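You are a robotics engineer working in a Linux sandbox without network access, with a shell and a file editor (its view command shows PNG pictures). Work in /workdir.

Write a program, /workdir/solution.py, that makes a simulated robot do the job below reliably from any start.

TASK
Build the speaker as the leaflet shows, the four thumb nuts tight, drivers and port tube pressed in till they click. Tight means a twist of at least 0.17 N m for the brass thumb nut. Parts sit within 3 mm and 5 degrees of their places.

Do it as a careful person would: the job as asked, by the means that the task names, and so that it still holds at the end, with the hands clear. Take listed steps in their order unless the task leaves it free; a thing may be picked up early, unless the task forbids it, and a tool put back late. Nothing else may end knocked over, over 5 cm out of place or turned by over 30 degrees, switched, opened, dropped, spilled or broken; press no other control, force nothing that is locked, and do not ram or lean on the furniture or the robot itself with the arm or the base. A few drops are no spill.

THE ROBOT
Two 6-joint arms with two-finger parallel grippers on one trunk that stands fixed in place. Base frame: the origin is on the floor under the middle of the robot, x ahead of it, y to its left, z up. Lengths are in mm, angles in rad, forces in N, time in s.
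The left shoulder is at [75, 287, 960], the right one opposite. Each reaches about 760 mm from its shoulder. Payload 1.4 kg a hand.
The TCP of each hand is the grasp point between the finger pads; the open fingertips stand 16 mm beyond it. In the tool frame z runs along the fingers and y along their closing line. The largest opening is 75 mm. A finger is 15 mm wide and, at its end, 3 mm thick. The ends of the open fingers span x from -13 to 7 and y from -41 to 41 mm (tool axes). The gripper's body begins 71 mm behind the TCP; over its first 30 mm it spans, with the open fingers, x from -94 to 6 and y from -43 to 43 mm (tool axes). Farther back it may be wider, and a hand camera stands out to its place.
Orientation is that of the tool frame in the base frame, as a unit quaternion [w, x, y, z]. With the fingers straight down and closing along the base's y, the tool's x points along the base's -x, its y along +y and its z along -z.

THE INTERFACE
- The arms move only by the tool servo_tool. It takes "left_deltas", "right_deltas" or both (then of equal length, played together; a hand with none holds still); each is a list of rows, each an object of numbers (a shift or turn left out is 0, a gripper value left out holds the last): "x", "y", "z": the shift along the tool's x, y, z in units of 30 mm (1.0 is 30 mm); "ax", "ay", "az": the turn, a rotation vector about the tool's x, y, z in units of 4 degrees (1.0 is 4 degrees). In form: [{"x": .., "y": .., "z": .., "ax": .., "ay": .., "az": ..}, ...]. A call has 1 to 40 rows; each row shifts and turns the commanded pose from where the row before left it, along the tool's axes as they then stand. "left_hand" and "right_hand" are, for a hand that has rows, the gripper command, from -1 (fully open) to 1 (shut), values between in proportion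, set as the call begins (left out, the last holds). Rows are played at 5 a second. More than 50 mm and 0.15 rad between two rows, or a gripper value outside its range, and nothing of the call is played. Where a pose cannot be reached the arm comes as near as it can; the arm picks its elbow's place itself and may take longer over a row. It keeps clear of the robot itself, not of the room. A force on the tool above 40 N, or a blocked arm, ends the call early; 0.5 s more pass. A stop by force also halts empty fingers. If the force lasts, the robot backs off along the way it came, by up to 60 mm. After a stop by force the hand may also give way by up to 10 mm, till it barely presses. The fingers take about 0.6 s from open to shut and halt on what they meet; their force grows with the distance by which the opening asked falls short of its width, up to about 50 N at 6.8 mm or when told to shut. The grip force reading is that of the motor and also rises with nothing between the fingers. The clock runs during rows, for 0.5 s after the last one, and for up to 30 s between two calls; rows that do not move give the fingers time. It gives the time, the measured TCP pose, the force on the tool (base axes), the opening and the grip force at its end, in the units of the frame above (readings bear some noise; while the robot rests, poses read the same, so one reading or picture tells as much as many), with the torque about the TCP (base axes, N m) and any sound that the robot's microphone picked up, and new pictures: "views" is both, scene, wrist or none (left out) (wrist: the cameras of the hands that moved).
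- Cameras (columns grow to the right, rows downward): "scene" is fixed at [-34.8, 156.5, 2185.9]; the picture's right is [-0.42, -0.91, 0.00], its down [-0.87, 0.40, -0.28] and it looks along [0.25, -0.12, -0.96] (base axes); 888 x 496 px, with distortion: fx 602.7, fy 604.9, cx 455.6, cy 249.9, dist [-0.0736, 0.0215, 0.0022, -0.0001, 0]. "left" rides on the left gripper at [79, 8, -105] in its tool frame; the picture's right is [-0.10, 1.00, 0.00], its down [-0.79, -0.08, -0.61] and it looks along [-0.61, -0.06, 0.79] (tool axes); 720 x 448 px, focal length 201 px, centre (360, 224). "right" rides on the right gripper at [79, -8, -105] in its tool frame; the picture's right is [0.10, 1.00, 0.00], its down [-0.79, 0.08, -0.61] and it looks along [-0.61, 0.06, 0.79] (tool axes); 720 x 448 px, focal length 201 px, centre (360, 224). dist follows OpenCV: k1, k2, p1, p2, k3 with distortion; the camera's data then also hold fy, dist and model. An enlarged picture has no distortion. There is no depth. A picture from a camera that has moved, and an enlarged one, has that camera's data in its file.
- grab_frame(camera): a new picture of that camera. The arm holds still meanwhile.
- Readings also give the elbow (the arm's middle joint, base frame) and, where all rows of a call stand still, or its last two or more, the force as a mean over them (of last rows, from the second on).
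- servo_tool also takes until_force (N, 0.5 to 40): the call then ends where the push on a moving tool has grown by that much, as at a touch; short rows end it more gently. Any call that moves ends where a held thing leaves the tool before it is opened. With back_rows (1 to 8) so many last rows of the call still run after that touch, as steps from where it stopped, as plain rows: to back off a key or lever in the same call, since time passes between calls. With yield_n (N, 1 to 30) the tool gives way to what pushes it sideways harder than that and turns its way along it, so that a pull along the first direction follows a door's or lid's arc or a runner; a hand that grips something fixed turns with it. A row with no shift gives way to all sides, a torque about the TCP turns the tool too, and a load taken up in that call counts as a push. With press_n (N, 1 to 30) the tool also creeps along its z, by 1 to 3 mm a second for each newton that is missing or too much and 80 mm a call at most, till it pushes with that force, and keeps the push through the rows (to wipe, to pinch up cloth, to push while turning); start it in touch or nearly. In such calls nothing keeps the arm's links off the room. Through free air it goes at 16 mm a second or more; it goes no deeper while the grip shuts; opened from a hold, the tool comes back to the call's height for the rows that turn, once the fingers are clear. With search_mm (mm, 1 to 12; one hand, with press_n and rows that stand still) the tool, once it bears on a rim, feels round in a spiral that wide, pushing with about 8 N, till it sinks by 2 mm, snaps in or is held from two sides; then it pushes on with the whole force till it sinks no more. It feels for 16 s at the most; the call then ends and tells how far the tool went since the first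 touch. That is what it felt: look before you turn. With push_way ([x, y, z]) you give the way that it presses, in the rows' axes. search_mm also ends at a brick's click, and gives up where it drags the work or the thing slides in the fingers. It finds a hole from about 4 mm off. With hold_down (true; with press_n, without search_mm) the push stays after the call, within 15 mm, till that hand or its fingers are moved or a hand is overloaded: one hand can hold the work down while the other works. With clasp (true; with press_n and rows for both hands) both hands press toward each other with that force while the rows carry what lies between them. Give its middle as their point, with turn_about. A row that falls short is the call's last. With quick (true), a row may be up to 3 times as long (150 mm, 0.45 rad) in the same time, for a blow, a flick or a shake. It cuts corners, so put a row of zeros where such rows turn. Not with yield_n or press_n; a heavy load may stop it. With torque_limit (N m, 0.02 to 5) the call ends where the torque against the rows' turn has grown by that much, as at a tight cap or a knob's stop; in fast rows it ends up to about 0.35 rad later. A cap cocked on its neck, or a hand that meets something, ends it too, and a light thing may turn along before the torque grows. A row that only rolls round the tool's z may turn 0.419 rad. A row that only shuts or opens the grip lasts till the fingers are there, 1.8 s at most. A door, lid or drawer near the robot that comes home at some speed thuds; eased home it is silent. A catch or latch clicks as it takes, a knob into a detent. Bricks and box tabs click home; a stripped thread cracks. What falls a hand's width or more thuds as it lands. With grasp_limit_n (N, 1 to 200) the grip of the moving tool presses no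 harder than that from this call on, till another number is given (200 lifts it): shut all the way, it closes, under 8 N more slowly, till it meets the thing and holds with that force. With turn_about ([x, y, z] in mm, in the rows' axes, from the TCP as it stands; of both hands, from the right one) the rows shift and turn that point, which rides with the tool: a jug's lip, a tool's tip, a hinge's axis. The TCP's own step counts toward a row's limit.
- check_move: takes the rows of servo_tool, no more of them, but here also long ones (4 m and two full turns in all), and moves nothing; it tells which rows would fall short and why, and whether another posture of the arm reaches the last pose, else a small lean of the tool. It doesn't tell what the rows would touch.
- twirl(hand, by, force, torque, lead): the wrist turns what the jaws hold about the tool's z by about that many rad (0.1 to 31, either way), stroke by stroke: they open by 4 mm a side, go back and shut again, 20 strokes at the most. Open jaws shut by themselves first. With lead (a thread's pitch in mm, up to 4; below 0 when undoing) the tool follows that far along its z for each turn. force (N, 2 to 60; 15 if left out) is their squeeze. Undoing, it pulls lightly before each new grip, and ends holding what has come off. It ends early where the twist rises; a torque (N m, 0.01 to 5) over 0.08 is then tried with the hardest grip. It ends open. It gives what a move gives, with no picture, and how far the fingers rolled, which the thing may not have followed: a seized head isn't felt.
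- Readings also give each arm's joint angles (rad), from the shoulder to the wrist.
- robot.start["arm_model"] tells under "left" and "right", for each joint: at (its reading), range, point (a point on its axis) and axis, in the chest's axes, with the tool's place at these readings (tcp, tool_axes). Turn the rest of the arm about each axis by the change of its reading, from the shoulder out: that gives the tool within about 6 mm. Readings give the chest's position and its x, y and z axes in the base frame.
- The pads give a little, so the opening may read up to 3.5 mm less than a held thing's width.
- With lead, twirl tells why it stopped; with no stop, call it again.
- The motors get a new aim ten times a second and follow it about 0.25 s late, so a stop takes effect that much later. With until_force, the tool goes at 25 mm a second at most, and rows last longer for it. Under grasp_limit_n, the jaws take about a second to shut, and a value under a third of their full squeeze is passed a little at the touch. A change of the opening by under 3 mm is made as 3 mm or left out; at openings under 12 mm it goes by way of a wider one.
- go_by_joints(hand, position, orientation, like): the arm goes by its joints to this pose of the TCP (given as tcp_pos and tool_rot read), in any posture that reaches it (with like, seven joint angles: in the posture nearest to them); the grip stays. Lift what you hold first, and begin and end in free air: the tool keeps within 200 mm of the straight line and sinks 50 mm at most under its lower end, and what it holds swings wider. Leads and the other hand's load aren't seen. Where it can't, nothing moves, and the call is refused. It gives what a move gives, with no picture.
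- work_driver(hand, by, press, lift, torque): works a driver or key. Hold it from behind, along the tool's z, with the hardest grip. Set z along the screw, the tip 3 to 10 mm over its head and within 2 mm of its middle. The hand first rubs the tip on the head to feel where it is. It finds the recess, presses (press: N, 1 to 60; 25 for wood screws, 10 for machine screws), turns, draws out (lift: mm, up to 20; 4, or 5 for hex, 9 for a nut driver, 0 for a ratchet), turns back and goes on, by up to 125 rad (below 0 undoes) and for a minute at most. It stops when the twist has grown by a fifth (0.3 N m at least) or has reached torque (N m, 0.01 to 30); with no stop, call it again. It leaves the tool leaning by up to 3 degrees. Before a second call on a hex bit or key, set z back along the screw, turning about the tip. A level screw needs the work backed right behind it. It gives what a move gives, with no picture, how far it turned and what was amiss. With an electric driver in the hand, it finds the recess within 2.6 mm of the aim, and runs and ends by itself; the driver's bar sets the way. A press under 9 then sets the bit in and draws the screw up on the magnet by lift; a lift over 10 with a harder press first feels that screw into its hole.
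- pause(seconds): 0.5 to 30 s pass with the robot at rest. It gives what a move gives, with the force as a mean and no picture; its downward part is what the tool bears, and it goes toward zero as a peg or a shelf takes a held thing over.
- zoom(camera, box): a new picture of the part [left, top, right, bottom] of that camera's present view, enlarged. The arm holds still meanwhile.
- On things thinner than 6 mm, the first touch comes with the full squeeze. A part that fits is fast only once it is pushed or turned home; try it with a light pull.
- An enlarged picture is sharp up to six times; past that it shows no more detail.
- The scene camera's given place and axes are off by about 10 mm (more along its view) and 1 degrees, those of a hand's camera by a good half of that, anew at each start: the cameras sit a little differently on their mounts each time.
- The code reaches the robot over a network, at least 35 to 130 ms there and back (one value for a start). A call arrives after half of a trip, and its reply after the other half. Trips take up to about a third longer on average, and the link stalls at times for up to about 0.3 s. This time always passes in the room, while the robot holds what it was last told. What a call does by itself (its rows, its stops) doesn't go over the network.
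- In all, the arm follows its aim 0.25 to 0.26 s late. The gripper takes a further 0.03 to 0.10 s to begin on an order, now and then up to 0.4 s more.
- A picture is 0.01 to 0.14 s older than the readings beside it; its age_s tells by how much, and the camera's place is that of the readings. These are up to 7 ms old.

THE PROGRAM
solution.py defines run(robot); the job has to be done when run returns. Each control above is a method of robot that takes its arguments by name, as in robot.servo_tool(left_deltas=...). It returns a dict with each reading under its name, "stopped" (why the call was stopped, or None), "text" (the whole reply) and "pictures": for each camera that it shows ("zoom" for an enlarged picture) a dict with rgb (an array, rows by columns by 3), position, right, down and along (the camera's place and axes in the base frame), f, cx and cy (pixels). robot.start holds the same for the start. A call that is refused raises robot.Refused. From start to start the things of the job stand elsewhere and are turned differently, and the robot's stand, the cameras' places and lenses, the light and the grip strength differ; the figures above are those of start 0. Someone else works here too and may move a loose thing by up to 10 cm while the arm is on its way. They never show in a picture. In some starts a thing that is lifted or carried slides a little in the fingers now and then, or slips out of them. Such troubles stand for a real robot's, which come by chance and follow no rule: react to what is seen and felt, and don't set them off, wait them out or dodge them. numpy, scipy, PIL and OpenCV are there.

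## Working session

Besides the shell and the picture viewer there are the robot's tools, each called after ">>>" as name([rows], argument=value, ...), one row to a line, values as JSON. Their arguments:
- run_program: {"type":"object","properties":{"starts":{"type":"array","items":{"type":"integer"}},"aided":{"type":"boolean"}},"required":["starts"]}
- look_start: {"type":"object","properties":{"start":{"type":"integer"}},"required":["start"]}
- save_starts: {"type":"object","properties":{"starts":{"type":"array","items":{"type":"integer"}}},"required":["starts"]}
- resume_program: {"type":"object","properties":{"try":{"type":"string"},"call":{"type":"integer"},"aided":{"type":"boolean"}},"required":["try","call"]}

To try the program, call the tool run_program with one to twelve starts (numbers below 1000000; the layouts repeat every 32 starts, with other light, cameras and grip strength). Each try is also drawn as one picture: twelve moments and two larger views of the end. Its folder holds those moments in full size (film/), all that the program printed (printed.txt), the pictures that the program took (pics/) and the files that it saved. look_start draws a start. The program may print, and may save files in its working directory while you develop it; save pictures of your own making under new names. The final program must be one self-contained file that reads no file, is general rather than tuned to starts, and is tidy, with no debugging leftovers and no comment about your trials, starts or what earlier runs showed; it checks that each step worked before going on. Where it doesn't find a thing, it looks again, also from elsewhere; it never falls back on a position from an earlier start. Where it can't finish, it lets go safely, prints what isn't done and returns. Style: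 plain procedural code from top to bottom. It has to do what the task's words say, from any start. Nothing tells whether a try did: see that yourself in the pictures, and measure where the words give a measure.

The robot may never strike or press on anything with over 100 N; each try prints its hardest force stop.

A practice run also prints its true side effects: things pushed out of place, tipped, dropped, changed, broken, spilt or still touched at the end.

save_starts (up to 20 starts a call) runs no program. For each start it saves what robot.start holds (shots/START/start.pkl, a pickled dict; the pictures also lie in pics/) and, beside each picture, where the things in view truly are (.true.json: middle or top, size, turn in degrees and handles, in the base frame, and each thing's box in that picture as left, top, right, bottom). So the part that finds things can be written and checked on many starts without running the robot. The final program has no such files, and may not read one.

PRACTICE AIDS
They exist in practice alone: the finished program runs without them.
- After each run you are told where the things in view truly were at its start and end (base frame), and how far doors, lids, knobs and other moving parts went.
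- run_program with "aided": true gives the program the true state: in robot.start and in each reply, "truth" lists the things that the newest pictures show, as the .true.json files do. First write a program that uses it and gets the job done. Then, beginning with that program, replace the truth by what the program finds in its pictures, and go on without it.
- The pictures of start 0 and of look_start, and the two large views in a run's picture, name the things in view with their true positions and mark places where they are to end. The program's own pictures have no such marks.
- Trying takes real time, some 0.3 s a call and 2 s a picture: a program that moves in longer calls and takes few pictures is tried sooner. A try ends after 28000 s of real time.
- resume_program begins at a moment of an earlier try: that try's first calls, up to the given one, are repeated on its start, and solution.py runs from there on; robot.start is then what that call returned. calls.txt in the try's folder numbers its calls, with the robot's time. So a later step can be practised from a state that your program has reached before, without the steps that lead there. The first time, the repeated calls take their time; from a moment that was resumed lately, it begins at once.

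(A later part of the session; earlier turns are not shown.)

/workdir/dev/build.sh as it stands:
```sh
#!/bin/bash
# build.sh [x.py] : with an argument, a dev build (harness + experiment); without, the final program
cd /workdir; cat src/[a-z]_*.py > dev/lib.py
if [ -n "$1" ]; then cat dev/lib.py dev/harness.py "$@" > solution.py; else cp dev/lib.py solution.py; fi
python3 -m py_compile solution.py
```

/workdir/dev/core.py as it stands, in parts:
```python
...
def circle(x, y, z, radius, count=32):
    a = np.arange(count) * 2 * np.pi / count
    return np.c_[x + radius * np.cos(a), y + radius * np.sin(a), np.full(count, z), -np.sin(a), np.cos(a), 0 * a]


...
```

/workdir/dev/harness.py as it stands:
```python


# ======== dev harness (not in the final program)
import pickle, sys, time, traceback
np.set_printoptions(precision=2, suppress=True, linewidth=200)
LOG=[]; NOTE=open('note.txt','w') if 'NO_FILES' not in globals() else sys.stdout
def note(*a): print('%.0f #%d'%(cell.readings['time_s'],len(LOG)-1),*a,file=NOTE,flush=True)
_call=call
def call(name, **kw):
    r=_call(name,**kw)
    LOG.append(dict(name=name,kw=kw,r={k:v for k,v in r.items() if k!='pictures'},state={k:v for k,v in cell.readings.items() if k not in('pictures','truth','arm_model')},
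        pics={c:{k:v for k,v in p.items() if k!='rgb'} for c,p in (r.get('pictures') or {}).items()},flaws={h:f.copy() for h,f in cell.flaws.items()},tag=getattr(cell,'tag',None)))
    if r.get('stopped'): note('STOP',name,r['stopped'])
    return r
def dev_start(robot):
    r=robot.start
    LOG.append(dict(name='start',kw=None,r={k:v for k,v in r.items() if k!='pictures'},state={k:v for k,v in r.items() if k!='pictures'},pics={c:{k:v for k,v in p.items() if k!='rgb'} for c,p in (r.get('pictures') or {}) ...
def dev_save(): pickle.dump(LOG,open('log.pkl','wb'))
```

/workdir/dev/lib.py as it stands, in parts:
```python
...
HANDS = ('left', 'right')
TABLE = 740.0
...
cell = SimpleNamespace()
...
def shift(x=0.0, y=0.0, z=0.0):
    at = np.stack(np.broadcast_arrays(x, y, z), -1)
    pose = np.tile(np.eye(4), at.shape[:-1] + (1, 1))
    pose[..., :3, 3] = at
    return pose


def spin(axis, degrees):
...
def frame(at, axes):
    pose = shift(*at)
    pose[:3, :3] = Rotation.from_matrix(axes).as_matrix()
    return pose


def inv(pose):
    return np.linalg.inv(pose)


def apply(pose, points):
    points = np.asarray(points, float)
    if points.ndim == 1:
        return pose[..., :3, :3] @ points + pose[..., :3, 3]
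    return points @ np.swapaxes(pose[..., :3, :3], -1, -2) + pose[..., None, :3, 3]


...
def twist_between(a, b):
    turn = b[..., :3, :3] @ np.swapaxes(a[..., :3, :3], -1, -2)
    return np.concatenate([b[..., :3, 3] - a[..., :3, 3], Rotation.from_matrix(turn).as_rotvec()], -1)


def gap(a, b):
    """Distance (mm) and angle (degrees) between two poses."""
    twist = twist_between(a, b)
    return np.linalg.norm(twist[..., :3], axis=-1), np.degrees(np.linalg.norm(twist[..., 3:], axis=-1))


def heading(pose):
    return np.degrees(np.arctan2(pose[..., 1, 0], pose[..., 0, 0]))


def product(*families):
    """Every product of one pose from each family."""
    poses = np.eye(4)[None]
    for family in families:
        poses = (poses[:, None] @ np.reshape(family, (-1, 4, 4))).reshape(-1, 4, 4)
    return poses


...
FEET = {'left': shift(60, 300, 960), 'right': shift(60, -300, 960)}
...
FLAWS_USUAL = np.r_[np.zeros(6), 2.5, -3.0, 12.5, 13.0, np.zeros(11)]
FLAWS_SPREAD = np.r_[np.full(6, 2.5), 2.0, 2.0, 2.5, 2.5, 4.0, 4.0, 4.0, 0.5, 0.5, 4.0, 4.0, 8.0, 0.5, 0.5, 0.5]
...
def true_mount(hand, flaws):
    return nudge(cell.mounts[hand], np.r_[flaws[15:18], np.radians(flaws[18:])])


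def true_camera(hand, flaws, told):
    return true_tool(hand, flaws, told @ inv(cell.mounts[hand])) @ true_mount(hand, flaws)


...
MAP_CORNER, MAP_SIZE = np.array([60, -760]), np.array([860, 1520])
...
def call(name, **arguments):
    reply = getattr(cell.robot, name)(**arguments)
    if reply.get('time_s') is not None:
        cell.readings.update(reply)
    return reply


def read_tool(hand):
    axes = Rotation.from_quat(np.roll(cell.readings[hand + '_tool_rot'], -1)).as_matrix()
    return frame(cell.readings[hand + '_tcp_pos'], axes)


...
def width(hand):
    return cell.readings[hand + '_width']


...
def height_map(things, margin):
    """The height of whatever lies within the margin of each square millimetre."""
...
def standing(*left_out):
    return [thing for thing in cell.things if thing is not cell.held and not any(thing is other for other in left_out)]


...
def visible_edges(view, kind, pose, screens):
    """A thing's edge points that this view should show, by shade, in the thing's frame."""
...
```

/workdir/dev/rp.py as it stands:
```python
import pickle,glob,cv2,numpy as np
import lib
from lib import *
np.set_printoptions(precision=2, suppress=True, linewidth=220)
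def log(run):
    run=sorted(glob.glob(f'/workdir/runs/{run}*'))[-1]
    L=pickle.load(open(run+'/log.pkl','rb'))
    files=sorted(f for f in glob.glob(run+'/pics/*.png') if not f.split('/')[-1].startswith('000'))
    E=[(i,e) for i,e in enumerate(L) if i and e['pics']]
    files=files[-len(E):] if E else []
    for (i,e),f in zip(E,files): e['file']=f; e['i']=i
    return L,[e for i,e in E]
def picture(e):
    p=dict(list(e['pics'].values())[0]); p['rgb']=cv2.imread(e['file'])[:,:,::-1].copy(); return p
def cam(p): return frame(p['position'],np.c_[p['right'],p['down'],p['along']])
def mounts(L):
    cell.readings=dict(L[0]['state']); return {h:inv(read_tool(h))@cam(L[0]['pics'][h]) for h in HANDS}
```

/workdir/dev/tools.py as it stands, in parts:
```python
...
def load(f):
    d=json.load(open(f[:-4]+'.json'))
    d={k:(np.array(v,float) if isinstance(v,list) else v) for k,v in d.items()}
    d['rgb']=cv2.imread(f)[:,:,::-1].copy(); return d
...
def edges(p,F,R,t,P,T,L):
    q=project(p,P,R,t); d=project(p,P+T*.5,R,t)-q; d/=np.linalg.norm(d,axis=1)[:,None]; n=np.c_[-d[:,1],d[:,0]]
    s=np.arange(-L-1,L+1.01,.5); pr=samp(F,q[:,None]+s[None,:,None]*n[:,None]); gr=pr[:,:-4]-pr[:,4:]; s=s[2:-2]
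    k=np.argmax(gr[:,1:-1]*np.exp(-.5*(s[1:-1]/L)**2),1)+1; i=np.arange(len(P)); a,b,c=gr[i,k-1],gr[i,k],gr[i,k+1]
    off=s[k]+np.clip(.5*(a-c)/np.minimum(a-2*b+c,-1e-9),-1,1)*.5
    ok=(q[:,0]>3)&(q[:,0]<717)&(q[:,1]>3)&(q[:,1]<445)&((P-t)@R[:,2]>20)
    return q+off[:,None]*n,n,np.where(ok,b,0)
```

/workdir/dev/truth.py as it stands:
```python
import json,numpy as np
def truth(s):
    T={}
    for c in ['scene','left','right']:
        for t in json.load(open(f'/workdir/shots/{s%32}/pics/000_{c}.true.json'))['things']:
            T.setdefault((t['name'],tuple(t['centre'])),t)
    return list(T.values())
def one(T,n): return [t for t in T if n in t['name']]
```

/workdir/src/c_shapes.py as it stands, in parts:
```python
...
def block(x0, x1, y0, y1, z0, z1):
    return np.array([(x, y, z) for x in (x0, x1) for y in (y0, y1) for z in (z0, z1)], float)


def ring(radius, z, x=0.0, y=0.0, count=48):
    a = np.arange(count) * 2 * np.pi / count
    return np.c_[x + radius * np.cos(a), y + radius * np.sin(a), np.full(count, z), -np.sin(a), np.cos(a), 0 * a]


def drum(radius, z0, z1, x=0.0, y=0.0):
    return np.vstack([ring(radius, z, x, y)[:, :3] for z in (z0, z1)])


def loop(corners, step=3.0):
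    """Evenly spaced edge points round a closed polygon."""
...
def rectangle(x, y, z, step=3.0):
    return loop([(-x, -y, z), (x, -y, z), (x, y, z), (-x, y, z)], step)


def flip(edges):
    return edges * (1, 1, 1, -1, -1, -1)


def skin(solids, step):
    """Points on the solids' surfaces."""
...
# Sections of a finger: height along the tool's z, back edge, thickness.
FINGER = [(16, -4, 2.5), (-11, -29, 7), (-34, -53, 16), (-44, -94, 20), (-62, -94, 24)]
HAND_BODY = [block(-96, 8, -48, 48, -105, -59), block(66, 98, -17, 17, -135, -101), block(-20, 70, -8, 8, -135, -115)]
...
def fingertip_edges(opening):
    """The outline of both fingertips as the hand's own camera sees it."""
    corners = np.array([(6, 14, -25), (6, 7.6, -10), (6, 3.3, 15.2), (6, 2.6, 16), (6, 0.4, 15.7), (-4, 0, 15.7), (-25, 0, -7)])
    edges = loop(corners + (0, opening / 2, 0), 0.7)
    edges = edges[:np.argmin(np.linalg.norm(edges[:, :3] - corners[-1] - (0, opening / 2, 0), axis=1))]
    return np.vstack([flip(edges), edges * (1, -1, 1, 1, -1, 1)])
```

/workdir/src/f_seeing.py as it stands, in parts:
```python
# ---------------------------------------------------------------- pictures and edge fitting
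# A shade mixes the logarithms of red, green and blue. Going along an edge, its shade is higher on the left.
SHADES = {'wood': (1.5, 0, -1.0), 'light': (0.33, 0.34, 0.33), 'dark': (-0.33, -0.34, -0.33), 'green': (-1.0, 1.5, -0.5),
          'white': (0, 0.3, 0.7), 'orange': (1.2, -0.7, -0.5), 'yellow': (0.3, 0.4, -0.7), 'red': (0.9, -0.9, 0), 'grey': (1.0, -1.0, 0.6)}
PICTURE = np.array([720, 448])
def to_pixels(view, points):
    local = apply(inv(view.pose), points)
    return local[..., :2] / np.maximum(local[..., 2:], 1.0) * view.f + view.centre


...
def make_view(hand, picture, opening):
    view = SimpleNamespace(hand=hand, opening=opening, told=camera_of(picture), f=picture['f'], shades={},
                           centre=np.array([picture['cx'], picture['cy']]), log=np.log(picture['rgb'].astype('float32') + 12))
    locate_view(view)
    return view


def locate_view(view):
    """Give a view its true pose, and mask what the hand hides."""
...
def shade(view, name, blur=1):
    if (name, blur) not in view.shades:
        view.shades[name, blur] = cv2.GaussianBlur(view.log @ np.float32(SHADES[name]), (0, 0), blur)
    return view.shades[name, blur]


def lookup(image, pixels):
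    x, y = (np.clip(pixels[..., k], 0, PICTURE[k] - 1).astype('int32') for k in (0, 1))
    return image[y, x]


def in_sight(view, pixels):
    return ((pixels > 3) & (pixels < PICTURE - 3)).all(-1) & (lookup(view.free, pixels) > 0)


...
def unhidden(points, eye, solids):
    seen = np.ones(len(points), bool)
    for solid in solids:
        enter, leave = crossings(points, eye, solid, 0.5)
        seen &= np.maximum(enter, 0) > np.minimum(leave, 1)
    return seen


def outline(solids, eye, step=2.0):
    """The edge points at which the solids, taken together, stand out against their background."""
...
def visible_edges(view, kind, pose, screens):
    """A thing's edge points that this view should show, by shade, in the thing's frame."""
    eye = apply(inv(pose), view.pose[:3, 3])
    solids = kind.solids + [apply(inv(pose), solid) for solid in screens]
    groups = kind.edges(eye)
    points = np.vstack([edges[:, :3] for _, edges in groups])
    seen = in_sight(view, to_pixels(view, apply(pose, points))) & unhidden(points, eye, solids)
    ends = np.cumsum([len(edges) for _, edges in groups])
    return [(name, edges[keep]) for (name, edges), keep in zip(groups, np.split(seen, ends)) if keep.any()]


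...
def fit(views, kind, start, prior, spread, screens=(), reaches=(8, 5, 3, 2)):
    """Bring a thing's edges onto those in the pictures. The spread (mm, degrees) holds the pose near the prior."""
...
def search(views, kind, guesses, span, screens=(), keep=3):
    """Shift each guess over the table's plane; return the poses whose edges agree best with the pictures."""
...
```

View /workdir/dev/a.png

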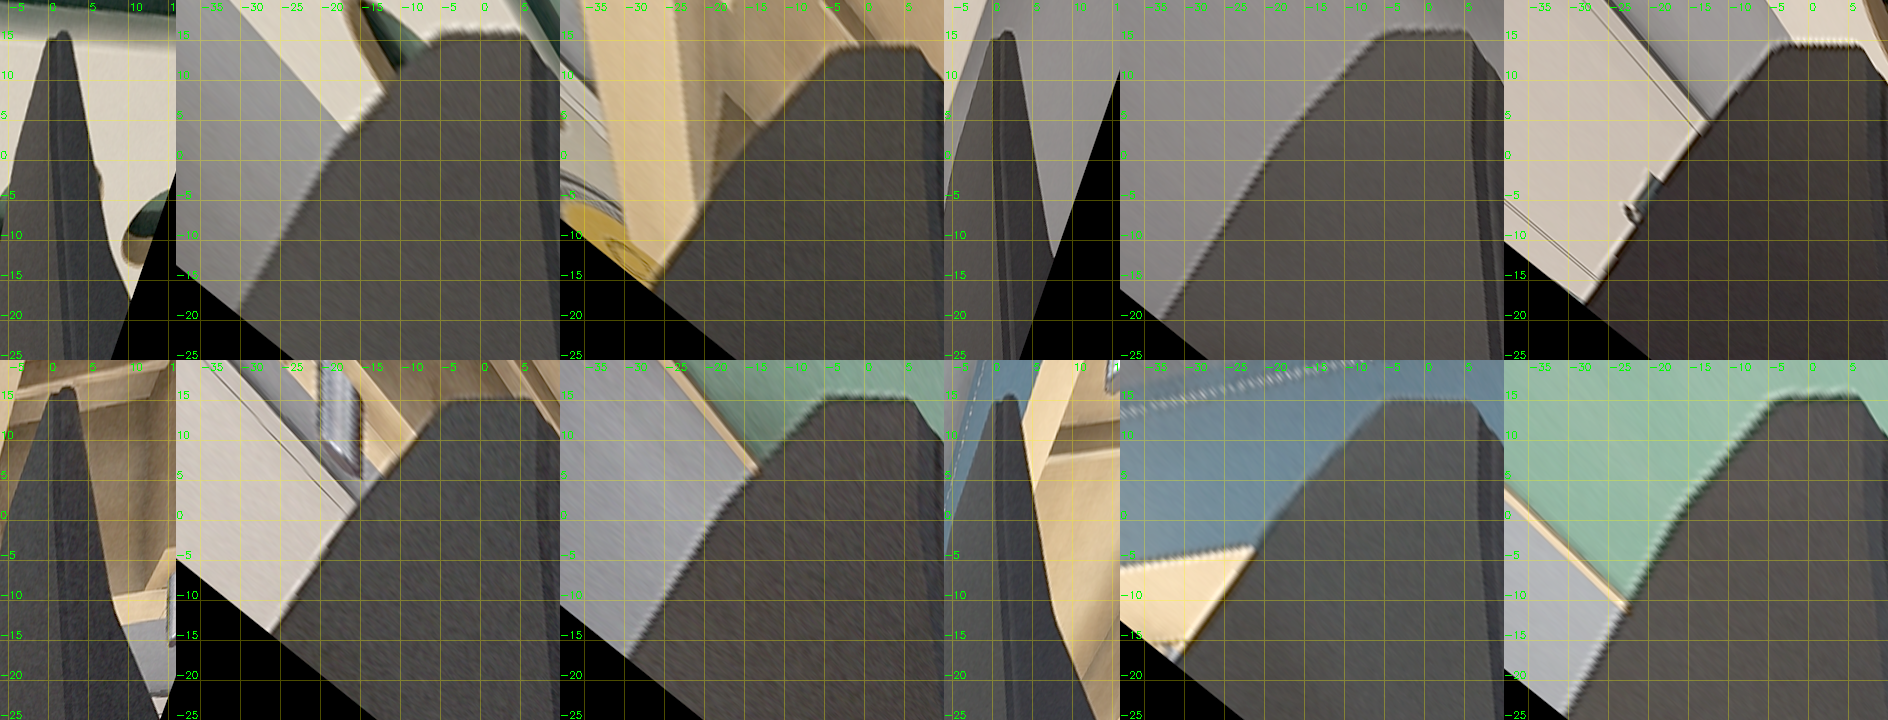

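```bash
cd /workdir; python3 - <<'E'
s=open('src/c_shapes.py').read()
s=s.replace("[(6, 14, -25), (6, 7.6, -10), (6, 3.3, 15.2), (6, 2.6, 16), (6, 0.4, 15.7), (-4, 0, 15.7), (-25, 0, -7)]","[(6, 11.5, -20), (6, 7.6, -11), (6, 3.2, 15.2), (6, 2.5, 16), (6, 0.4, 15.6), (-6, 0, 15.5), (-17, 0, 2), (-26, 0, -12)]")
s=s.replace("FINGER = [(16, -4, 2.5), (-11, -29, 7), (-34, -53, 16), (-44, -94, 20), (-62, -94, 24)]","FINGER = [(16, -6, 3.2), (-11, -28, 7.6), (-34, -53, 17.5), (-44, -94, 21), (-62, -94, 25)]")
open('src/c_shapes.py','w').write(s)
s=open('src/f_seeing.py').read()
s=s.replace("'grey': (1.0, -1.0, 0.6)}","'grey': (0.1, -1.0, 1.0)}")
s=s.replace("groups = kind.edges(eye)","groups = kind.edges(eye, pose[2, :3])")
open('src/f_seeing.py','w').write(s)
E
cat > src/d_kinds.py <<'E'
# ---------------------------------------------------------------- the things of the job

def define(name, solids, edges, **more):
    """edges(eye, up) gives the edge points to look for, by shade, in the thing's own frame."""
    points = skin(solids, 7.0)
    middle = (points.min(0) + points.max(0)) / 2
    size = np.linalg.norm(points - middle, axis=1).max()
    return SimpleNamespace(name=name, solids=solids, edges=edges, points=points, middle=middle, size=size, **more)


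def turns(count):
    return spin('z', np.arange(count) * 360 / count)


def lying(solids, *tips):
    """Poses on a plane at height 0, each tipped by (axis, degrees)."""
    poses = [spin(*tip) for tip in tips]
    corners = np.vstack(solids)
    middle = (corners.min(0) + corners.max(0)) / 2
    return [shift(*-apply(pose, middle)[:2], -apply(pose, corners)[:, 2].min()) @ pose for pose in poses]


def mirrored(solid, *signs):
    return [solid * (x, y, 1) for x, y in signs]


ENDS, SIDES, CORNERS = [(1, 1), (-1, 1)], [(1, 1), (1, -1)], [(1, 1), (-1, -1), (1, -1), (-1, 1)]
BOARD_TOP, RIM = TABLE + 8, TABLE + 82

# A parts board has its origin on its green surface.
BOARD_RIM = mirrored(block(-160, 160, 134, 140, -8, 4), *SIDES) + mirrored(block(154, 160, -140, 140, -8, 4), *ENDS)


def board_edges(eye, up):
    inner = np.vstack([rectangle(154, 134, z, 5.0) for z in (0, 4)])
    faces_eye = np.cross(inner[:, 3:], eye - inner[:, :3])[:, 2] > 0
    return [('green', inner[faces_eye == (inner[:, 2] == 0)]), ('wood', outline([block(-160, 160, -140, 140, -8, 4)], eye, 5.0))]


BOARD = define('parts board', BOARD_RIM + [block(-160, 160, -140, 140, -8, 0)], board_edges)

# The cabinet has its origin in the middle of its rim; x runs from the terminals to the port.
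STUDS = [(124 * x, 39 * y) for x, y in CORNERS]
RIBS = [block(x - 1.25, x + 1.25, -29, 29, -70, -64) for x in (-113.25, -76.75, 31.75, 68.25)]
RED_TERMINAL = block(-156, -140, 5, 19, -58, -44)
CABINET_SOLIDS = (mirrored(block(-140, 140, 43, 55, -82, 0), *SIDES) + mirrored(block(128, 140, -55, 55, -82, 0), *ENDS)
                  + mirrored(block(114, 128, 30, 43, -70, 0), *CORNERS) + mirrored(block(5.3, 11.3, 37, 43, -70, -4), *CORNERS)
                  + [block(x - 3, x + 3, y - 3, y + 3, 0, 27) for x, y in STUDS] + mirrored(RED_TERMINAL, *SIDES)
                  + [block(-140, 140, -55, 55, -82, -70)] + RIBS)


def cabinet_edges(eye, up):
    half = [(114, -43), (114, -30), (128, -30), (128, 30), (114, 30), (114, 43)]
    inner = loop([(x * side, y * side, 0) for side in (1, -1) for x, y in half], 4.0)
    floor = inner[(np.cross(inner[:, 3:], eye - inner[:, :3])[:, 2] > 8) & (np.abs(inner[:, 0]) > 14)] - (0, 0, 70, 0, 0, 0)
    deep = [floor]
    for rib in RIBS:
        side = np.sign(eye[0] - rib[0, 0])
        if abs(eye[0] - rib[0, 0]) > 35:
            x = rib[:, 0].mean() + 1.25 * side
            face = loop([(x, -28 * side, -64), (x, 28 * side, -64), (x, 28 * side, -70), (x, -28 * side, -70)])
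            deep.append(face[face[:, 5] == 0])
    return [('wood', rectangle(140, 55, 0, 4.0)), ('wood', flip(inner)), ('light', np.vstack(deep)), ('red', outline([RED_TERMINAL], eye, 3.0))]


CABINET = define('cabinet', CABINET_SOLIDS, cabinet_edges, colour='wood', rests=[(shift(z=82), 45)])

# The crossover has its origin on top of its plate.
CROSSOVER_SOLIDS = [drum(12, 0, 26), block(-27, 27, -26, 26, -2, 0), drum(5, 0, 16, -18, 17), block(12, 24, -22, -14, 0, 8)]


def crossover_edges(eye, up):
    coil, plate, capacitor, resistor = CROSSOVER_SOLIDS
    holes = np.vstack([flip(ring(2.8, 0, 19 * side, 18 * side, 8)) for side in (1, -1)])
    return [('orange', outline([coil, plate], eye)), ('orange', holes), ('light', ring(5, 16, -18, 17, 20)), ('white', outline([resistor], eye))]


CROSSOVER = define('crossover', CROSSOVER_SOLIDS, crossover_edges, colour='orange', rests=[(shift(z=4), 24)])

PAD_SOLID = np.vstack([block(-x, x, -y, y, -z, z) for x, y, z in np.array([15, 27, 20]) - 2 + 2 * np.eye(3)])


def pad_edges(eye, up):
    axis = np.argmax(np.abs(up))
    top = PAD_SOLID[PAD_SOLID[:, axis] * np.sign(up[axis]) > PAD_SOLID[:, axis].max() - 1]
    return [('grey', outline([PAD_SOLID], eye)), ('light', outline([top], eye, 3.0))]


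PAD = define('damping pad', [PAD_SOLID], pad_edges, colour='grey', rests=[(shift(z=20), 16)])

BRACE_SOLID = block(-42, 42, -4.5, 4.5, -34, 34)


def brace_edges(eye, up):
    side = np.sign(eye[1])
    window = ring(20, 4.5) @ np.kron(np.eye(2), spin('x', -90 * side)[:3, :3]).T
    return [('wood', outline([BRACE_SOLID], eye)), ('light', rectangle(42, 4.5, 34, 2.0)), ('wood', flip(window))]


BRACE = define('window brace', [BRACE_SOLID], brace_edges, colour='wood', rests=[(shift(z=34), 24)])

# The baffle has its origin on its white top face.
WOOFER_HOLES, TWEETER_HOLE, PORT_HOLE = (-82.0, 31.0), -26.0, 92.0
BAFFLE_SOLID = block(-140, 140, -55, 55, -12, 0)
BAFFLE_HOLES = np.vstack([ring(24.5, 0, x) for x in WOOFER_HOLES] + [ring(16.5, 0, TWEETER_HOLE, 0, 36), ring(15.5, 0, PORT_HOLE, 0, 36)]
                         + [ring(3.5, 0, x, y, 12) for x, y in STUDS])


def baffle_edges(eye, up):
    return [('white', outline([BAFFLE_SOLID], eye, 4.0)), ('white', flip(BAFFLE_HOLES))]


BAFFLE = define('baffle', [BAFFLE_SOLID], baffle_edges, colour='white', rests=[(shift(z=26), 36)])

# The round parts have their origin in the middle of their top face.
NUT_SOLIDS = [drum(11.9, -10, 0), drum(7, -15, -10)]
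WOOFER_SOLIDS = [drum(29, -8, 0), np.vstack([drum(24, -14, -8), drum(16, -30, -29)]), drum(16.5, -41, -30)]
TWEETER_SOLIDS = [drum(21, -8, 0), drum(16, -27, -8)]
TUBE_SOLIDS = [drum(19, -8, 0), drum(15, -54, -8)]


def nut_edges(eye, up):
    return [('yellow', outline(NUT_SOLIDS, eye, 1.5)), ('light', np.vstack([flip(ring(3, 0, count=16)), ring(3, -15, count=16)]))]


def woofer_edges(eye, up):
    return [('dark', outline(WOOFER_SOLIDS[:1], eye)), ('dark', outline(WOOFER_SOLIDS[2:], eye)), ('yellow', ring(19.3, -0.4))]


def tweeter_edges(eye, up):
    return [('dark', outline(TWEETER_SOLIDS[:1], eye, 1.5))]


def tube_edges(eye, up):
    return [('red', outline(TUBE_SOLIDS, eye)), ('light', np.vstack([flip(ring(13.3, 0, count=24)), ring(13.3, -54, count=24)]))]


NUT = define('thumb nut', NUT_SOLIDS, nut_edges, colour='yellow',
             rests=list(zip(lying(NUT_SOLIDS, ('y', 0), ('y', 32), ('y', 90), ('y', 180)), (1, 8, 12, 1))))
WOOFER = define('woofer', WOOFER_SOLIDS, woofer_edges, colour='yellow', rests=list(zip(lying(WOOFER_SOLIDS, ('y', 0)), (1,))))
TWEETER = define('tweeter', TWEETER_SOLIDS, tweeter_edges, colour='dark', rests=list(zip(lying(TWEETER_SOLIDS, ('y', 0)), (1,))))
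TUBE = define('port tube', TUBE_SOLIDS, tube_edges, colour='red', rests=list(zip(lying(TUBE_SOLIDS, ('y', 0), ('y', 85)), (1, 24))))
SLAB = define('slab', [block(60, 165, -430, 430, TABLE, 900)], None)


E
cat > src/g_survey.py <<'E'
# ---------------------------------------------------------------- finding things

# Viewpoints of the right hand (x, y, z, yaw, tilt); the left hand's are their mirror images.
VIEWPOINTS = [(300, -230, 1005, 0, 8), (330, -60, 990, -20, 5), (440, -130, 975, 85, 12), (490, -200, 945, 0, 15),
              (430, -260, 965, -75, 8), (400, -350, 965, 25, 15)]
FINGERTIPS = np.array([6.0, 0.0, 16.0])


def snap(hand, box=(0, 0, *PICTURE)):
    picture = call('zoom', camera=hand, box=[float(side) for side in box])['pictures']['zoom']
    return make_view(hand, picture, width(hand))


def new_thing(kind, pose):
    thing = SimpleNamespace(kind=kind, pose=pose, fitted=False)
    cell.things.append(thing)
    return thing


def screens(*left_out):
    """The solids that may hide something."""
    return [apply(thing.pose, solid) for thing in standing(*left_out) for solid in thing.kind.solids
            if thing.kind.edges and thing.kind is not BOARD and np.ptp(solid, axis=0).prod() > 12000]


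def find_fingertips(view):
    """Where the middle between the fingertips lies in the camera's frame."""
    view = SimpleNamespace(**{**vars(view), 'pose': cell.mounts[view.hand], 'free': np.ones_like(view.free)})
    tips = SimpleNamespace(solids=[], edges=lambda eye, up: [('dark', fingertip_edges(view.opening))])
    guesses = search([view], tips, [shift(*view.pose[:3, 2] * depth) for depth in range(-24, 25, 4)], 14)
    best = max((fit([view], tips, guess, guess, [9, 9, 9, 0.05, 0.05, 0.6]) for guess in guesses), key=lambda found: found.count)
    return apply(inv(view.pose) @ best.pose, FINGERTIPS), best.share


def weigh(info):
    """The matrix that turns a sighting's pose error into standard deviations."""
    floor = np.diag(np.r_[0.5, 0.5, 0.5, 0.0015, 0.0015, 0.0015] ** 2)
    values, vectors = np.linalg.eigh(info @ np.linalg.inv(np.eye(6) + floor @ info))
    return np.sqrt(np.maximum(values, 0))[:, None] * vectors.T


def sighting(view, thing, found):
    return SimpleNamespace(view=view, thing=thing, seen=inv(view.pose) @ found.pose, axes=view.pose[:3, :3], weights=weigh(found.info))


def calibrate(sightings, views):
    """Find the arms' flaws, and the landmarks' places on the table, that explain all sightings."""
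    marks = [thing for thing in cell.things if any(s.thing is thing for s in sightings)]
    which = np.array([[thing is s.thing for thing in marks].index(True) for s in sightings])
    hands = np.array([s.view.hand for s in sightings])
    told, seen, weights = (np.array(values) for values in zip(*[(s.view.told, s.seen, s.weights) for s in sightings]))
    places = np.array([thing.pose for thing in marks])

    def unpack(x):
        flaws = dict(zip(HANDS, FLAWS_USUAL + FLAWS_SPREAD * x[:42].reshape(2, 21)))
        dx, dy, turn = x[42:].reshape(-1, 3).T
        return flaws, shift(dx, dy) @ places @ spin('z', turn)

    def misses(x):
        flaws, poses = unpack(x)
        cameras, tips = told.copy(), []
        for hand in set(hands):
            cameras[hands == hand] = true_camera(hand, flaws[hand], told[hands == hand])
            tips.append((apply(inv(true_mount(hand, flaws[hand])), FINGERTIPS) - cell.fingertips[hand]) / 0.2)
        errors = (weights @ twist_between(poses[which], cameras @ seen)[..., None])[..., 0]
        errors /= (1 + (errors ** 2).sum(1, keepdims=True) / 20) ** 0.35
        return np.r_[errors.ravel(), np.ravel(tips), x[:42]]

    start = np.r_[((np.array([cell.flaws[hand] for hand in HANDS]) - FLAWS_USUAL) / FLAWS_SPREAD).ravel(), np.zeros(3 * len(marks))]
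    cell.flaws, poses = unpack(least_squares(misses, start, max_nfev=25, ftol=1e-4).x)
    for thing, pose in zip(marks, poses):
        thing.pose = pose
    for view in views:
        locate_view(view)


def sight(view, thing, span, tilt):
    """A sighting of a landmark that may be off by that many mm and degrees, or None."""
    others = screens(thing)
    guesses = search([view], thing.kind, thing.pose @ spin('z', np.array([-1, 0, 1]) * tilt), span, others, 2)
    reaches = (span / 3, span / 5, 8, 5, 3, 2) if span > 24 else (5, 3, 2)
    fits = [fit([view], thing.kind, guess, guess, [span] * 3 + [tilt] * 3, others, reaches) for guess in guesses]
    best = max(fits, key=lambda found: found.count)
    return sighting(view, thing, best) if best.count > 50 and best.share > 0.4 else None


def table_grid(z, step=4):
    return np.stack(np.broadcast_arrays(*np.mgrid[170:800:step, -680:680:step], z), -1).astype(float)


def guess_board(view):
    """The middle of the green patch on the camera's own side."""
    grid = table_grid(BOARD_TOP)
    pixels = to_pixels(view, grid)
    usable = in_sight(view, pixels) & (grid[..., 1] * FEET[view.hand][1, 3] > 0)
    green = lookup(shade(view, 'green'), pixels)
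    patch = np.float32(usable & (green > np.percentile(green[usable], 93) - 0.15))
    cover = cv2.GaussianBlur(cv2.blur(patch, (70, 70)), (0, 0), 8)
    return shift(*grid[np.unravel_index(cover.argmax(), cover.shape)])


def support(x, y):
    """The height of the surface under a place."""
    on_board = any((np.abs(apply(inv(board.pose), (x, y, 0))[:2]) < (160, 140)).all() for board in cell.boards)
    return BOARD_TOP if on_board else TABLE


def likely_places(views, kind, count):
    """Free places at which most views show a spot of this kind's size and colour."""
    grid = table_grid(BOARD_TOP + max(apply(rest, kind.points)[:, 2].max() for rest, _ in kind.rests[-1:]) - 6)
    blur = min(kind.size, 60) / 9
    spots = []
    for view in views:
        pixels = to_pixels(view, grid)
        seen, value = np.float32(in_sight(view, pixels)), lookup(shade(view, kind.colour), pixels)
        near, far = (cv2.GaussianBlur(value * seen, (0, 0), k * blur) / (cv2.GaussianBlur(seen, (0, 0), k * blur) + 1e-6) for k in (1, 3))
        spots.append(np.ma.masked_array(near - far, seen == 0))
    score = cv2.GaussianBlur(np.float32(np.ma.median(np.ma.stack(spots), 0).filled(0)), (0, 0), 1)
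    taken = height_map(standing(), 4)[tuple((grid[..., :2] - MAP_CORNER).astype(int).transpose(2, 0, 1))] > BOARD_TOP + 5
    peaks = (score == ndimage.maximum_filter(score, 7)) & ~taken & (grid[..., 0] > cell.table_front)
    return grid[peaks][np.argsort(-score[peaks])][:count]


def best_views(views, point, count):
    usable = [view for view in views if in_sight(view, to_pixels(view, point + block(-12, 12, -12, 12, 0, 0))).all()
              and unhidden(point[None], view.pose[:3, 3], screens())[0]]
    return sorted(usable, key=lambda view: np.linalg.norm((view.pose[:3, 3] - point) * (1.5, 1.5, 1)) / view.f)[:count]


def recognise(views, kind, place, span, others):
    """The best fit of a kind of thing, resting in any of its ways near a place."""
    ground = shift(*place[:2], support(*place[:2]))
    guesses = np.vstack([product(ground, turns(count), rest) for rest, count in kind.rests])
    fits = [fit(views, kind, guess, guess, [15, 15, 5, 8, 8, 15], others) for guess in search(views, kind, guesses, span, others, 4)]
    return max(fits, key=lambda found: found.share)


def find(views, kind, count):
    """Fits of that many things of a kind which are not known yet."""
    fits = []
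    for place in likely_places(views, kind, count + 4):
        near = best_views(views, place, 3)
        if near:
            fits.append(recognise(near, kind, place, 0.4 * kind.size + 4, screens()))
    kept = []
    for found in sorted(fits, key=lambda found: -found.share):
        if all(gap(found.pose, other.pose)[0] > kind.size for other in kept):
            kept.append(found)
    return kept


E
cd dev; ./build.sh; cat > t.py <<'E'
from rp import *
import time
cell.flaws={h:FLAWS_USUAL.copy() for h in HANDS}
R=[]
for i in range(32):
    s=pickle.load(open(f'../shots/{i}/start.pkl','rb')); cell.readings=s
    cell.mounts={h:inv(read_tool(h))@cam(s['pictures'][h]) for h in HANDS}
    for h in HANDS:
        v=make_view(h,s['pictures'][h],s[h+'_width']); t,sh=find_fingertips(v); R.append(np.r_[t-apply(inv(cell.mounts[h]),FINGERTIPS),sh])
R=np.array(R); ok=R[:,3]>.5; print(ok.sum(),R[ok].mean(0),R[ok].std(0),np.median(R[ok],0),R[ok].min(0),R[ok].max(0))
for run in ('012_start0','012_start21','012_start24'):
    L,E=log(run); cell.mounts=mounts(L)
    for h,e in (('left',E[0]),('right',E[9])):
        t,sh=find_fingertips(make_view(h,picture(e),e['state'][h+'_width'])); print(t-apply(inv(cell.mounts[h]),FINGERTIPS),sh,R[int(run[9:])*2+(h=='right')])
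E
time python3 t.py
```

```text
/workdir/dev/t.py:10: RuntimeWarning: Mean of empty slice.
  R=np.array(R); ok=R[:,3]>.5; print(ok.sum(),R[ok].mean(0),R[ok].std(0),np.median(R[ok],0),R[ok].min(0),R[ok].max(0))
numpy/_core/_methods.py:136: RuntimeWarning: invalid value encountered in divide
  ret = um.true_divide(
numpy/_core/_methods.py:222: RuntimeWarning: Degrees of freedom <= 0 for slice
  ret = _var(a, axis=axis, dtype=dtype, out=out, ddof=ddof,
numpy/_core/_methods.py:180: RuntimeWarning: invalid value encountered in divide
  arrmean = um.true_divide(arrmean, div, out=arrmean,
numpy/_core/_methods.py:211: RuntimeWarning: invalid value encountered in divide
  ret = um.true_divide(
numpy/_core/fromnumeric.py:3860: RuntimeWarning: Mean of empty slice.
  return _methods._mean(a, axis=axis, dtype=dtype,
Traceback (most recent call last):
  File "/workdir/dev/t.py", line 10, in <module>
    R=np.array(R); ok=R[:,3]>.5; print(ok.sum(),R[ok].mean(0),R[ok].std(0),np.median(R[ok],0),R[ok].min(0),R[ok].max(0))
                                                                                              ~~~~~~~~~^^^
ValueError: zero-size array to reduction operation minimum which has no identity

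real	0m7.934s
user	0m7.479s
sys	0m0.272s
```

```bash
cd /workdir; sed -i 's/return np.vstack(\[flip(edges), edges \* (1, -1, 1, 1, -1, 1)\])/return np.vstack([edges, flip(edges * (1, -1, 1, 1, -1, 1))])/' src/c_shapes.py; cd dev; ./build.sh; time python3 t.py
```

```text
64 [0.65 0.71 1.07 0.94] [3.51 3.31 7.06 0.04] [0.79 0.57 0.85 0.96] [ -7.72  -7.11 -15.95   0.78] [ 8.64  8.21 18.01  0.98]
[ 2.75 -0.05  2.31] 0.9139768267597317 [2.85 0.38 1.75 0.97]
[-1.05  0.05 -3.98] 0.9068714062951512 [-1.22  0.46 -4.66  0.8 ]
[ 7.02 -3.18 -2.7 ] 0.9333646749508095 [ 7.14 -2.99 -2.93  0.94]
[-2.95  0.96 -2.98] 0.9385397689227861 [-3.02  1.11 -3.27  0.93]
[ -3.4   -6.06 -14.89] 0.9253857765217033 [ -3.6   -5.41 -15.95   0.95]
[-3.34 -2.46  8.06] 0.9407601682130818 [-3.45 -2.15  7.67  0.97]
real	0m8.049s
user	0m7.953s
sys	0m0.170s
```

```bash
cd /workdir; cat >> src/g_survey.py <<'E'
def learn_arms(views):
    """Calibrate both arms on the two parts boards."""
    sightings = []
    for hand in HANDS:
        own = [view for view in views if view.hand == hand]
        cell.boards.append(new_thing(BOARD, guess_board(own[0])))
        for number, view in enumerate(own):
            seen = sight(view, cell.boards[-1], 60 if number == 0 else 36, 6 if number == 0 else 3)
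            if seen:
                sightings.append(seen)
                calibrate(sightings, own)
    cell.table_front = min(board.pose[0, 3] for board in cell.boards) - 205
    return sightings


E
cd dev; ./build.sh; cat >> rp.py <<'E'
def draw(view,things,im=None,col=(0,255,0),rad=12):
    if im is None: im=np.ascontiguousarray((np.exp(view.log)-12).clip(0,255).astype('uint8')[:,:,::-1]); im[view.free==0]=im[view.free==0]//2+[60,0,0]
    for t in things:
        for name,ed in visible_edges(view,t.kind,t.pose,[]):
            for q in to_pixels(view,apply(t.pose,ed[:,:3])): cv2.circle(im,(int((q[0]-.5)*16),int((q[1]-.5)*16)),rad,col,-1,cv2.LINE_AA,4)
    return im
def sheet(ims,cols=2,scale=1,name='a.png'):
    ims=[cv2.resize(i,None,fx=scale,fy=scale,interpolation=cv2.INTER_AREA) for i in ims]
    while len(ims)%cols: ims.append(ims[0]*0)
    cv2.imwrite(name,np.vstack([np.hstack(ims[i:i+cols]) for i in range(0,len(ims),cols)]))
def show(p): return '(%.1f %.1f %.1f y%.1f t%.1f)'%(*p[:3,3],heading(p),np.degrees(np.arccos(np.clip(p[2,2],-1,1))))
def old_survey(run):
    L,E=log(run); cell.mounts=mounts(L); cell.flaws={h:FLAWS_USUAL.copy() for h in HANDS}; cell.things=[]; cell.held=None; cell.boards=[]; cell.fingertips={}
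    views=[]
    for h,k in (('left',0),('right',9)):
        cell.fingertips[h],_=find_fingertips(make_view(h,picture(E[k]),75))
        cell.flaws[h][15:18]=FINGERTIPS-apply(cell.mounts[h],cell.fingertips[h])
        views+=[make_view(h,picture(E[k+j]),0) for j in (2,7,4,5,6,3)]
    return views
E
cat > t.py <<'E'
from rp import *
from truth import *
import time
for run in ('012_start0','012_start21','012_start24'):
    t=time.time(); views=old_survey(run); S=learn_arms(views); print(run,len(S),time.time()-t,[show(b.pose) for b in cell.boards],[(t['centre'],t['yaw']) for t in one(truth(int(run[9:])),'board')])
    for h in HANDS: print(cell.flaws[h])
    for kind in (CABINET,BAFFLE):
        t=time.time(); F=find(views,kind,1); print(kind.name,time.time()-t,[(show(f.pose),round(f.share,2)) for f in F],[(t['centre'],t['yaw']) for t in one(truth(int(run[9:])),'speaker '+kind.name)])
        new_thing(kind,F[0].pose)
sheet([draw(v,cell.things) for v in views],3,.85)
E
time python3 t.py
```

```text
012_start0 11 4.372099876403809 ['(425.7 363.2 748.0 y-2.7 t0.0)', '(447.9 -216.6 748.0 y-0.4 t0.0)'] [([445.0, -212.0, 746.0], -90.0), ([436.0, 363.0, 753.0], -93.0)]
[ 0.08  0.56  0.95  1.16 -0.31  0.97  0.07 -3.36 10.93 13.66  0.   -0.   -0.72  0.06 -0.61  1.32 -2.77 -2.3  -0.1   0.2   0.04]
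[-0.   -0.63  1.41 -1.06 -0.79  1.96  1.37 -4.08 10.73 14.22 -0.    0.   -1.38 -0.   -0.48 -3.32  1.93  2.22  0.35  0.6  -0.06]
cabinet 11.351173639297485 [('(451.7 73.9 824.5 y-23.0 t1.0)', np.float64(0.55)), ('(698.7 -545.3 817.3 y-64.5 t3.5)', np.float64(0.24)), ('(599.7 -316.4 823.4 y86.0 t2.9)', np.float64(0.17))] [([454.0, 78.0, 794.0], -23.0)]
baffle 6.427136659622192 [('(582.9 -501.3 764.3 y-60.0 t4.1)', np.float64(0.27)), ('(365.9 409.2 771.0 y-178.0 t3.8)', np.float64(0.24)), ('(687.9 -624.6 764.3 y-124.0 t4.2)', np.float64(0.21)), ('(870.1 -437.8 765.9 y-39.1 t4.0)', np.float64(0.18)), ('(344.9 62.2 768.5 y-20.5 t8.7)', np.float64(0.17))] [([524.0, 359.0, 768.0], -93.0)]
012_start21 10 5.19014835357666 ['(263.7 172.8 748.0 y-0.1 t0.0)', '(381.8 -400.3 748.0 y0.8 t0.0)'] [([395.0, -412.0, 746.0], -90.0), ([383.0, 162.0, 753.0], -92.0)]
[-0.74 -0.65 -1.15 -1.51  2.31  1.01  3.07 -3.05 12.38 13.49 -0.    0.    0.61 -0.02  0.61 -3.46 -5.4  -0.02  0.95  0.06 -0.03]
[-0.6  -1.78  2.64  1.77  2.64 -4.12  2.62 -3.97 11.13 13.67 -0.   -0.   -2.25  0.04 -0.44 -0.84  4.45  2.61  0.58  0.1   0.22]
cabinet 9.647728681564331 [('(342.5 -67.5 825.3 y-177.0 t0.4)', np.float64(0.6)), ('(711.1 -739.0 823.4 y-67.5 t1.4)', np.float64(0.42)), ('(501.1 -599.7 822.6 y-87.3 t0.9)', np.float64(0.28)), ('(523.9 -416.6 815.6 y88.2 t1.6)', np.float64(0.21))] [([370.0, -79.0, 794.0], -178.0)]
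baffle 6.178235769271851 [('(573.7 -734.3 764.8 y-179.5 t3.1)', np.float64(0.29)), ('(474.9 108.2 766.0 y89.8 t1.7)', np.float64(0.27)), ('(350.9 546.1 761.3 y-179.7 t6.0)', np.float64(0.2))] [([471.0, 158.0, 768.0], -92.0)]
012_start24 11 4.461493015289307 ['(530.8 225.5 748.0 y-0.0 t0.0)', '(548.4 -437.4 748.0 y-2.3 t0.0)'] [([545.0, 232.0, 753.0], -90.0), ([552.0, -434.0, 746.0], -91.0)]
[  0.15   0.29   0.61   2.24  -0.49   2.29   0.23  -2.95  12.55  14.15   0.     0.     1.43  -0.39   0.22 -15.98   2.03   7.04   0.02   0.98  -0.01]
[-0.39 -0.54  0.8   0.53 -1.26 -0.16  1.44 -4.01 11.15 13.62  0.    0.   -1.89  0.54 -0.29  3.68  3.87 -7.69  0.45 -0.17 -0.15]
cabinet 10.576197147369385 [('(499.6 -40.6 829.3 y5.5 t1.1)', np.float64(0.39)), ('(791.0 -672.1 825.7 y152.9 t2.3)', np.float64(0.28)), ('(644.7 -502.2 829.7 y95.6 t1.3)', np.float64(0.23))] [([538.0, -33.0, 794.0], -174.0)]
baffle 6.260031461715698 [('(620.6 162.6 770.7 y90.3 t2.8)', np.float64(0.33)), ('(389.2 -109.7 760.7 y-90.6 t22.6)', np.float64(0.31)), ('(778.0 -113.9 767.8 y-40.5 t0.7)', np.float64(0.3)), ('(376.4 430.4 761.0 y89.9 t5.1)', np.float64(0.19))] [([633.0, 232.0, 768.0], -90.0)]
real	1m5.517s
user	1m14.563s
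sys	0m0.461s
```

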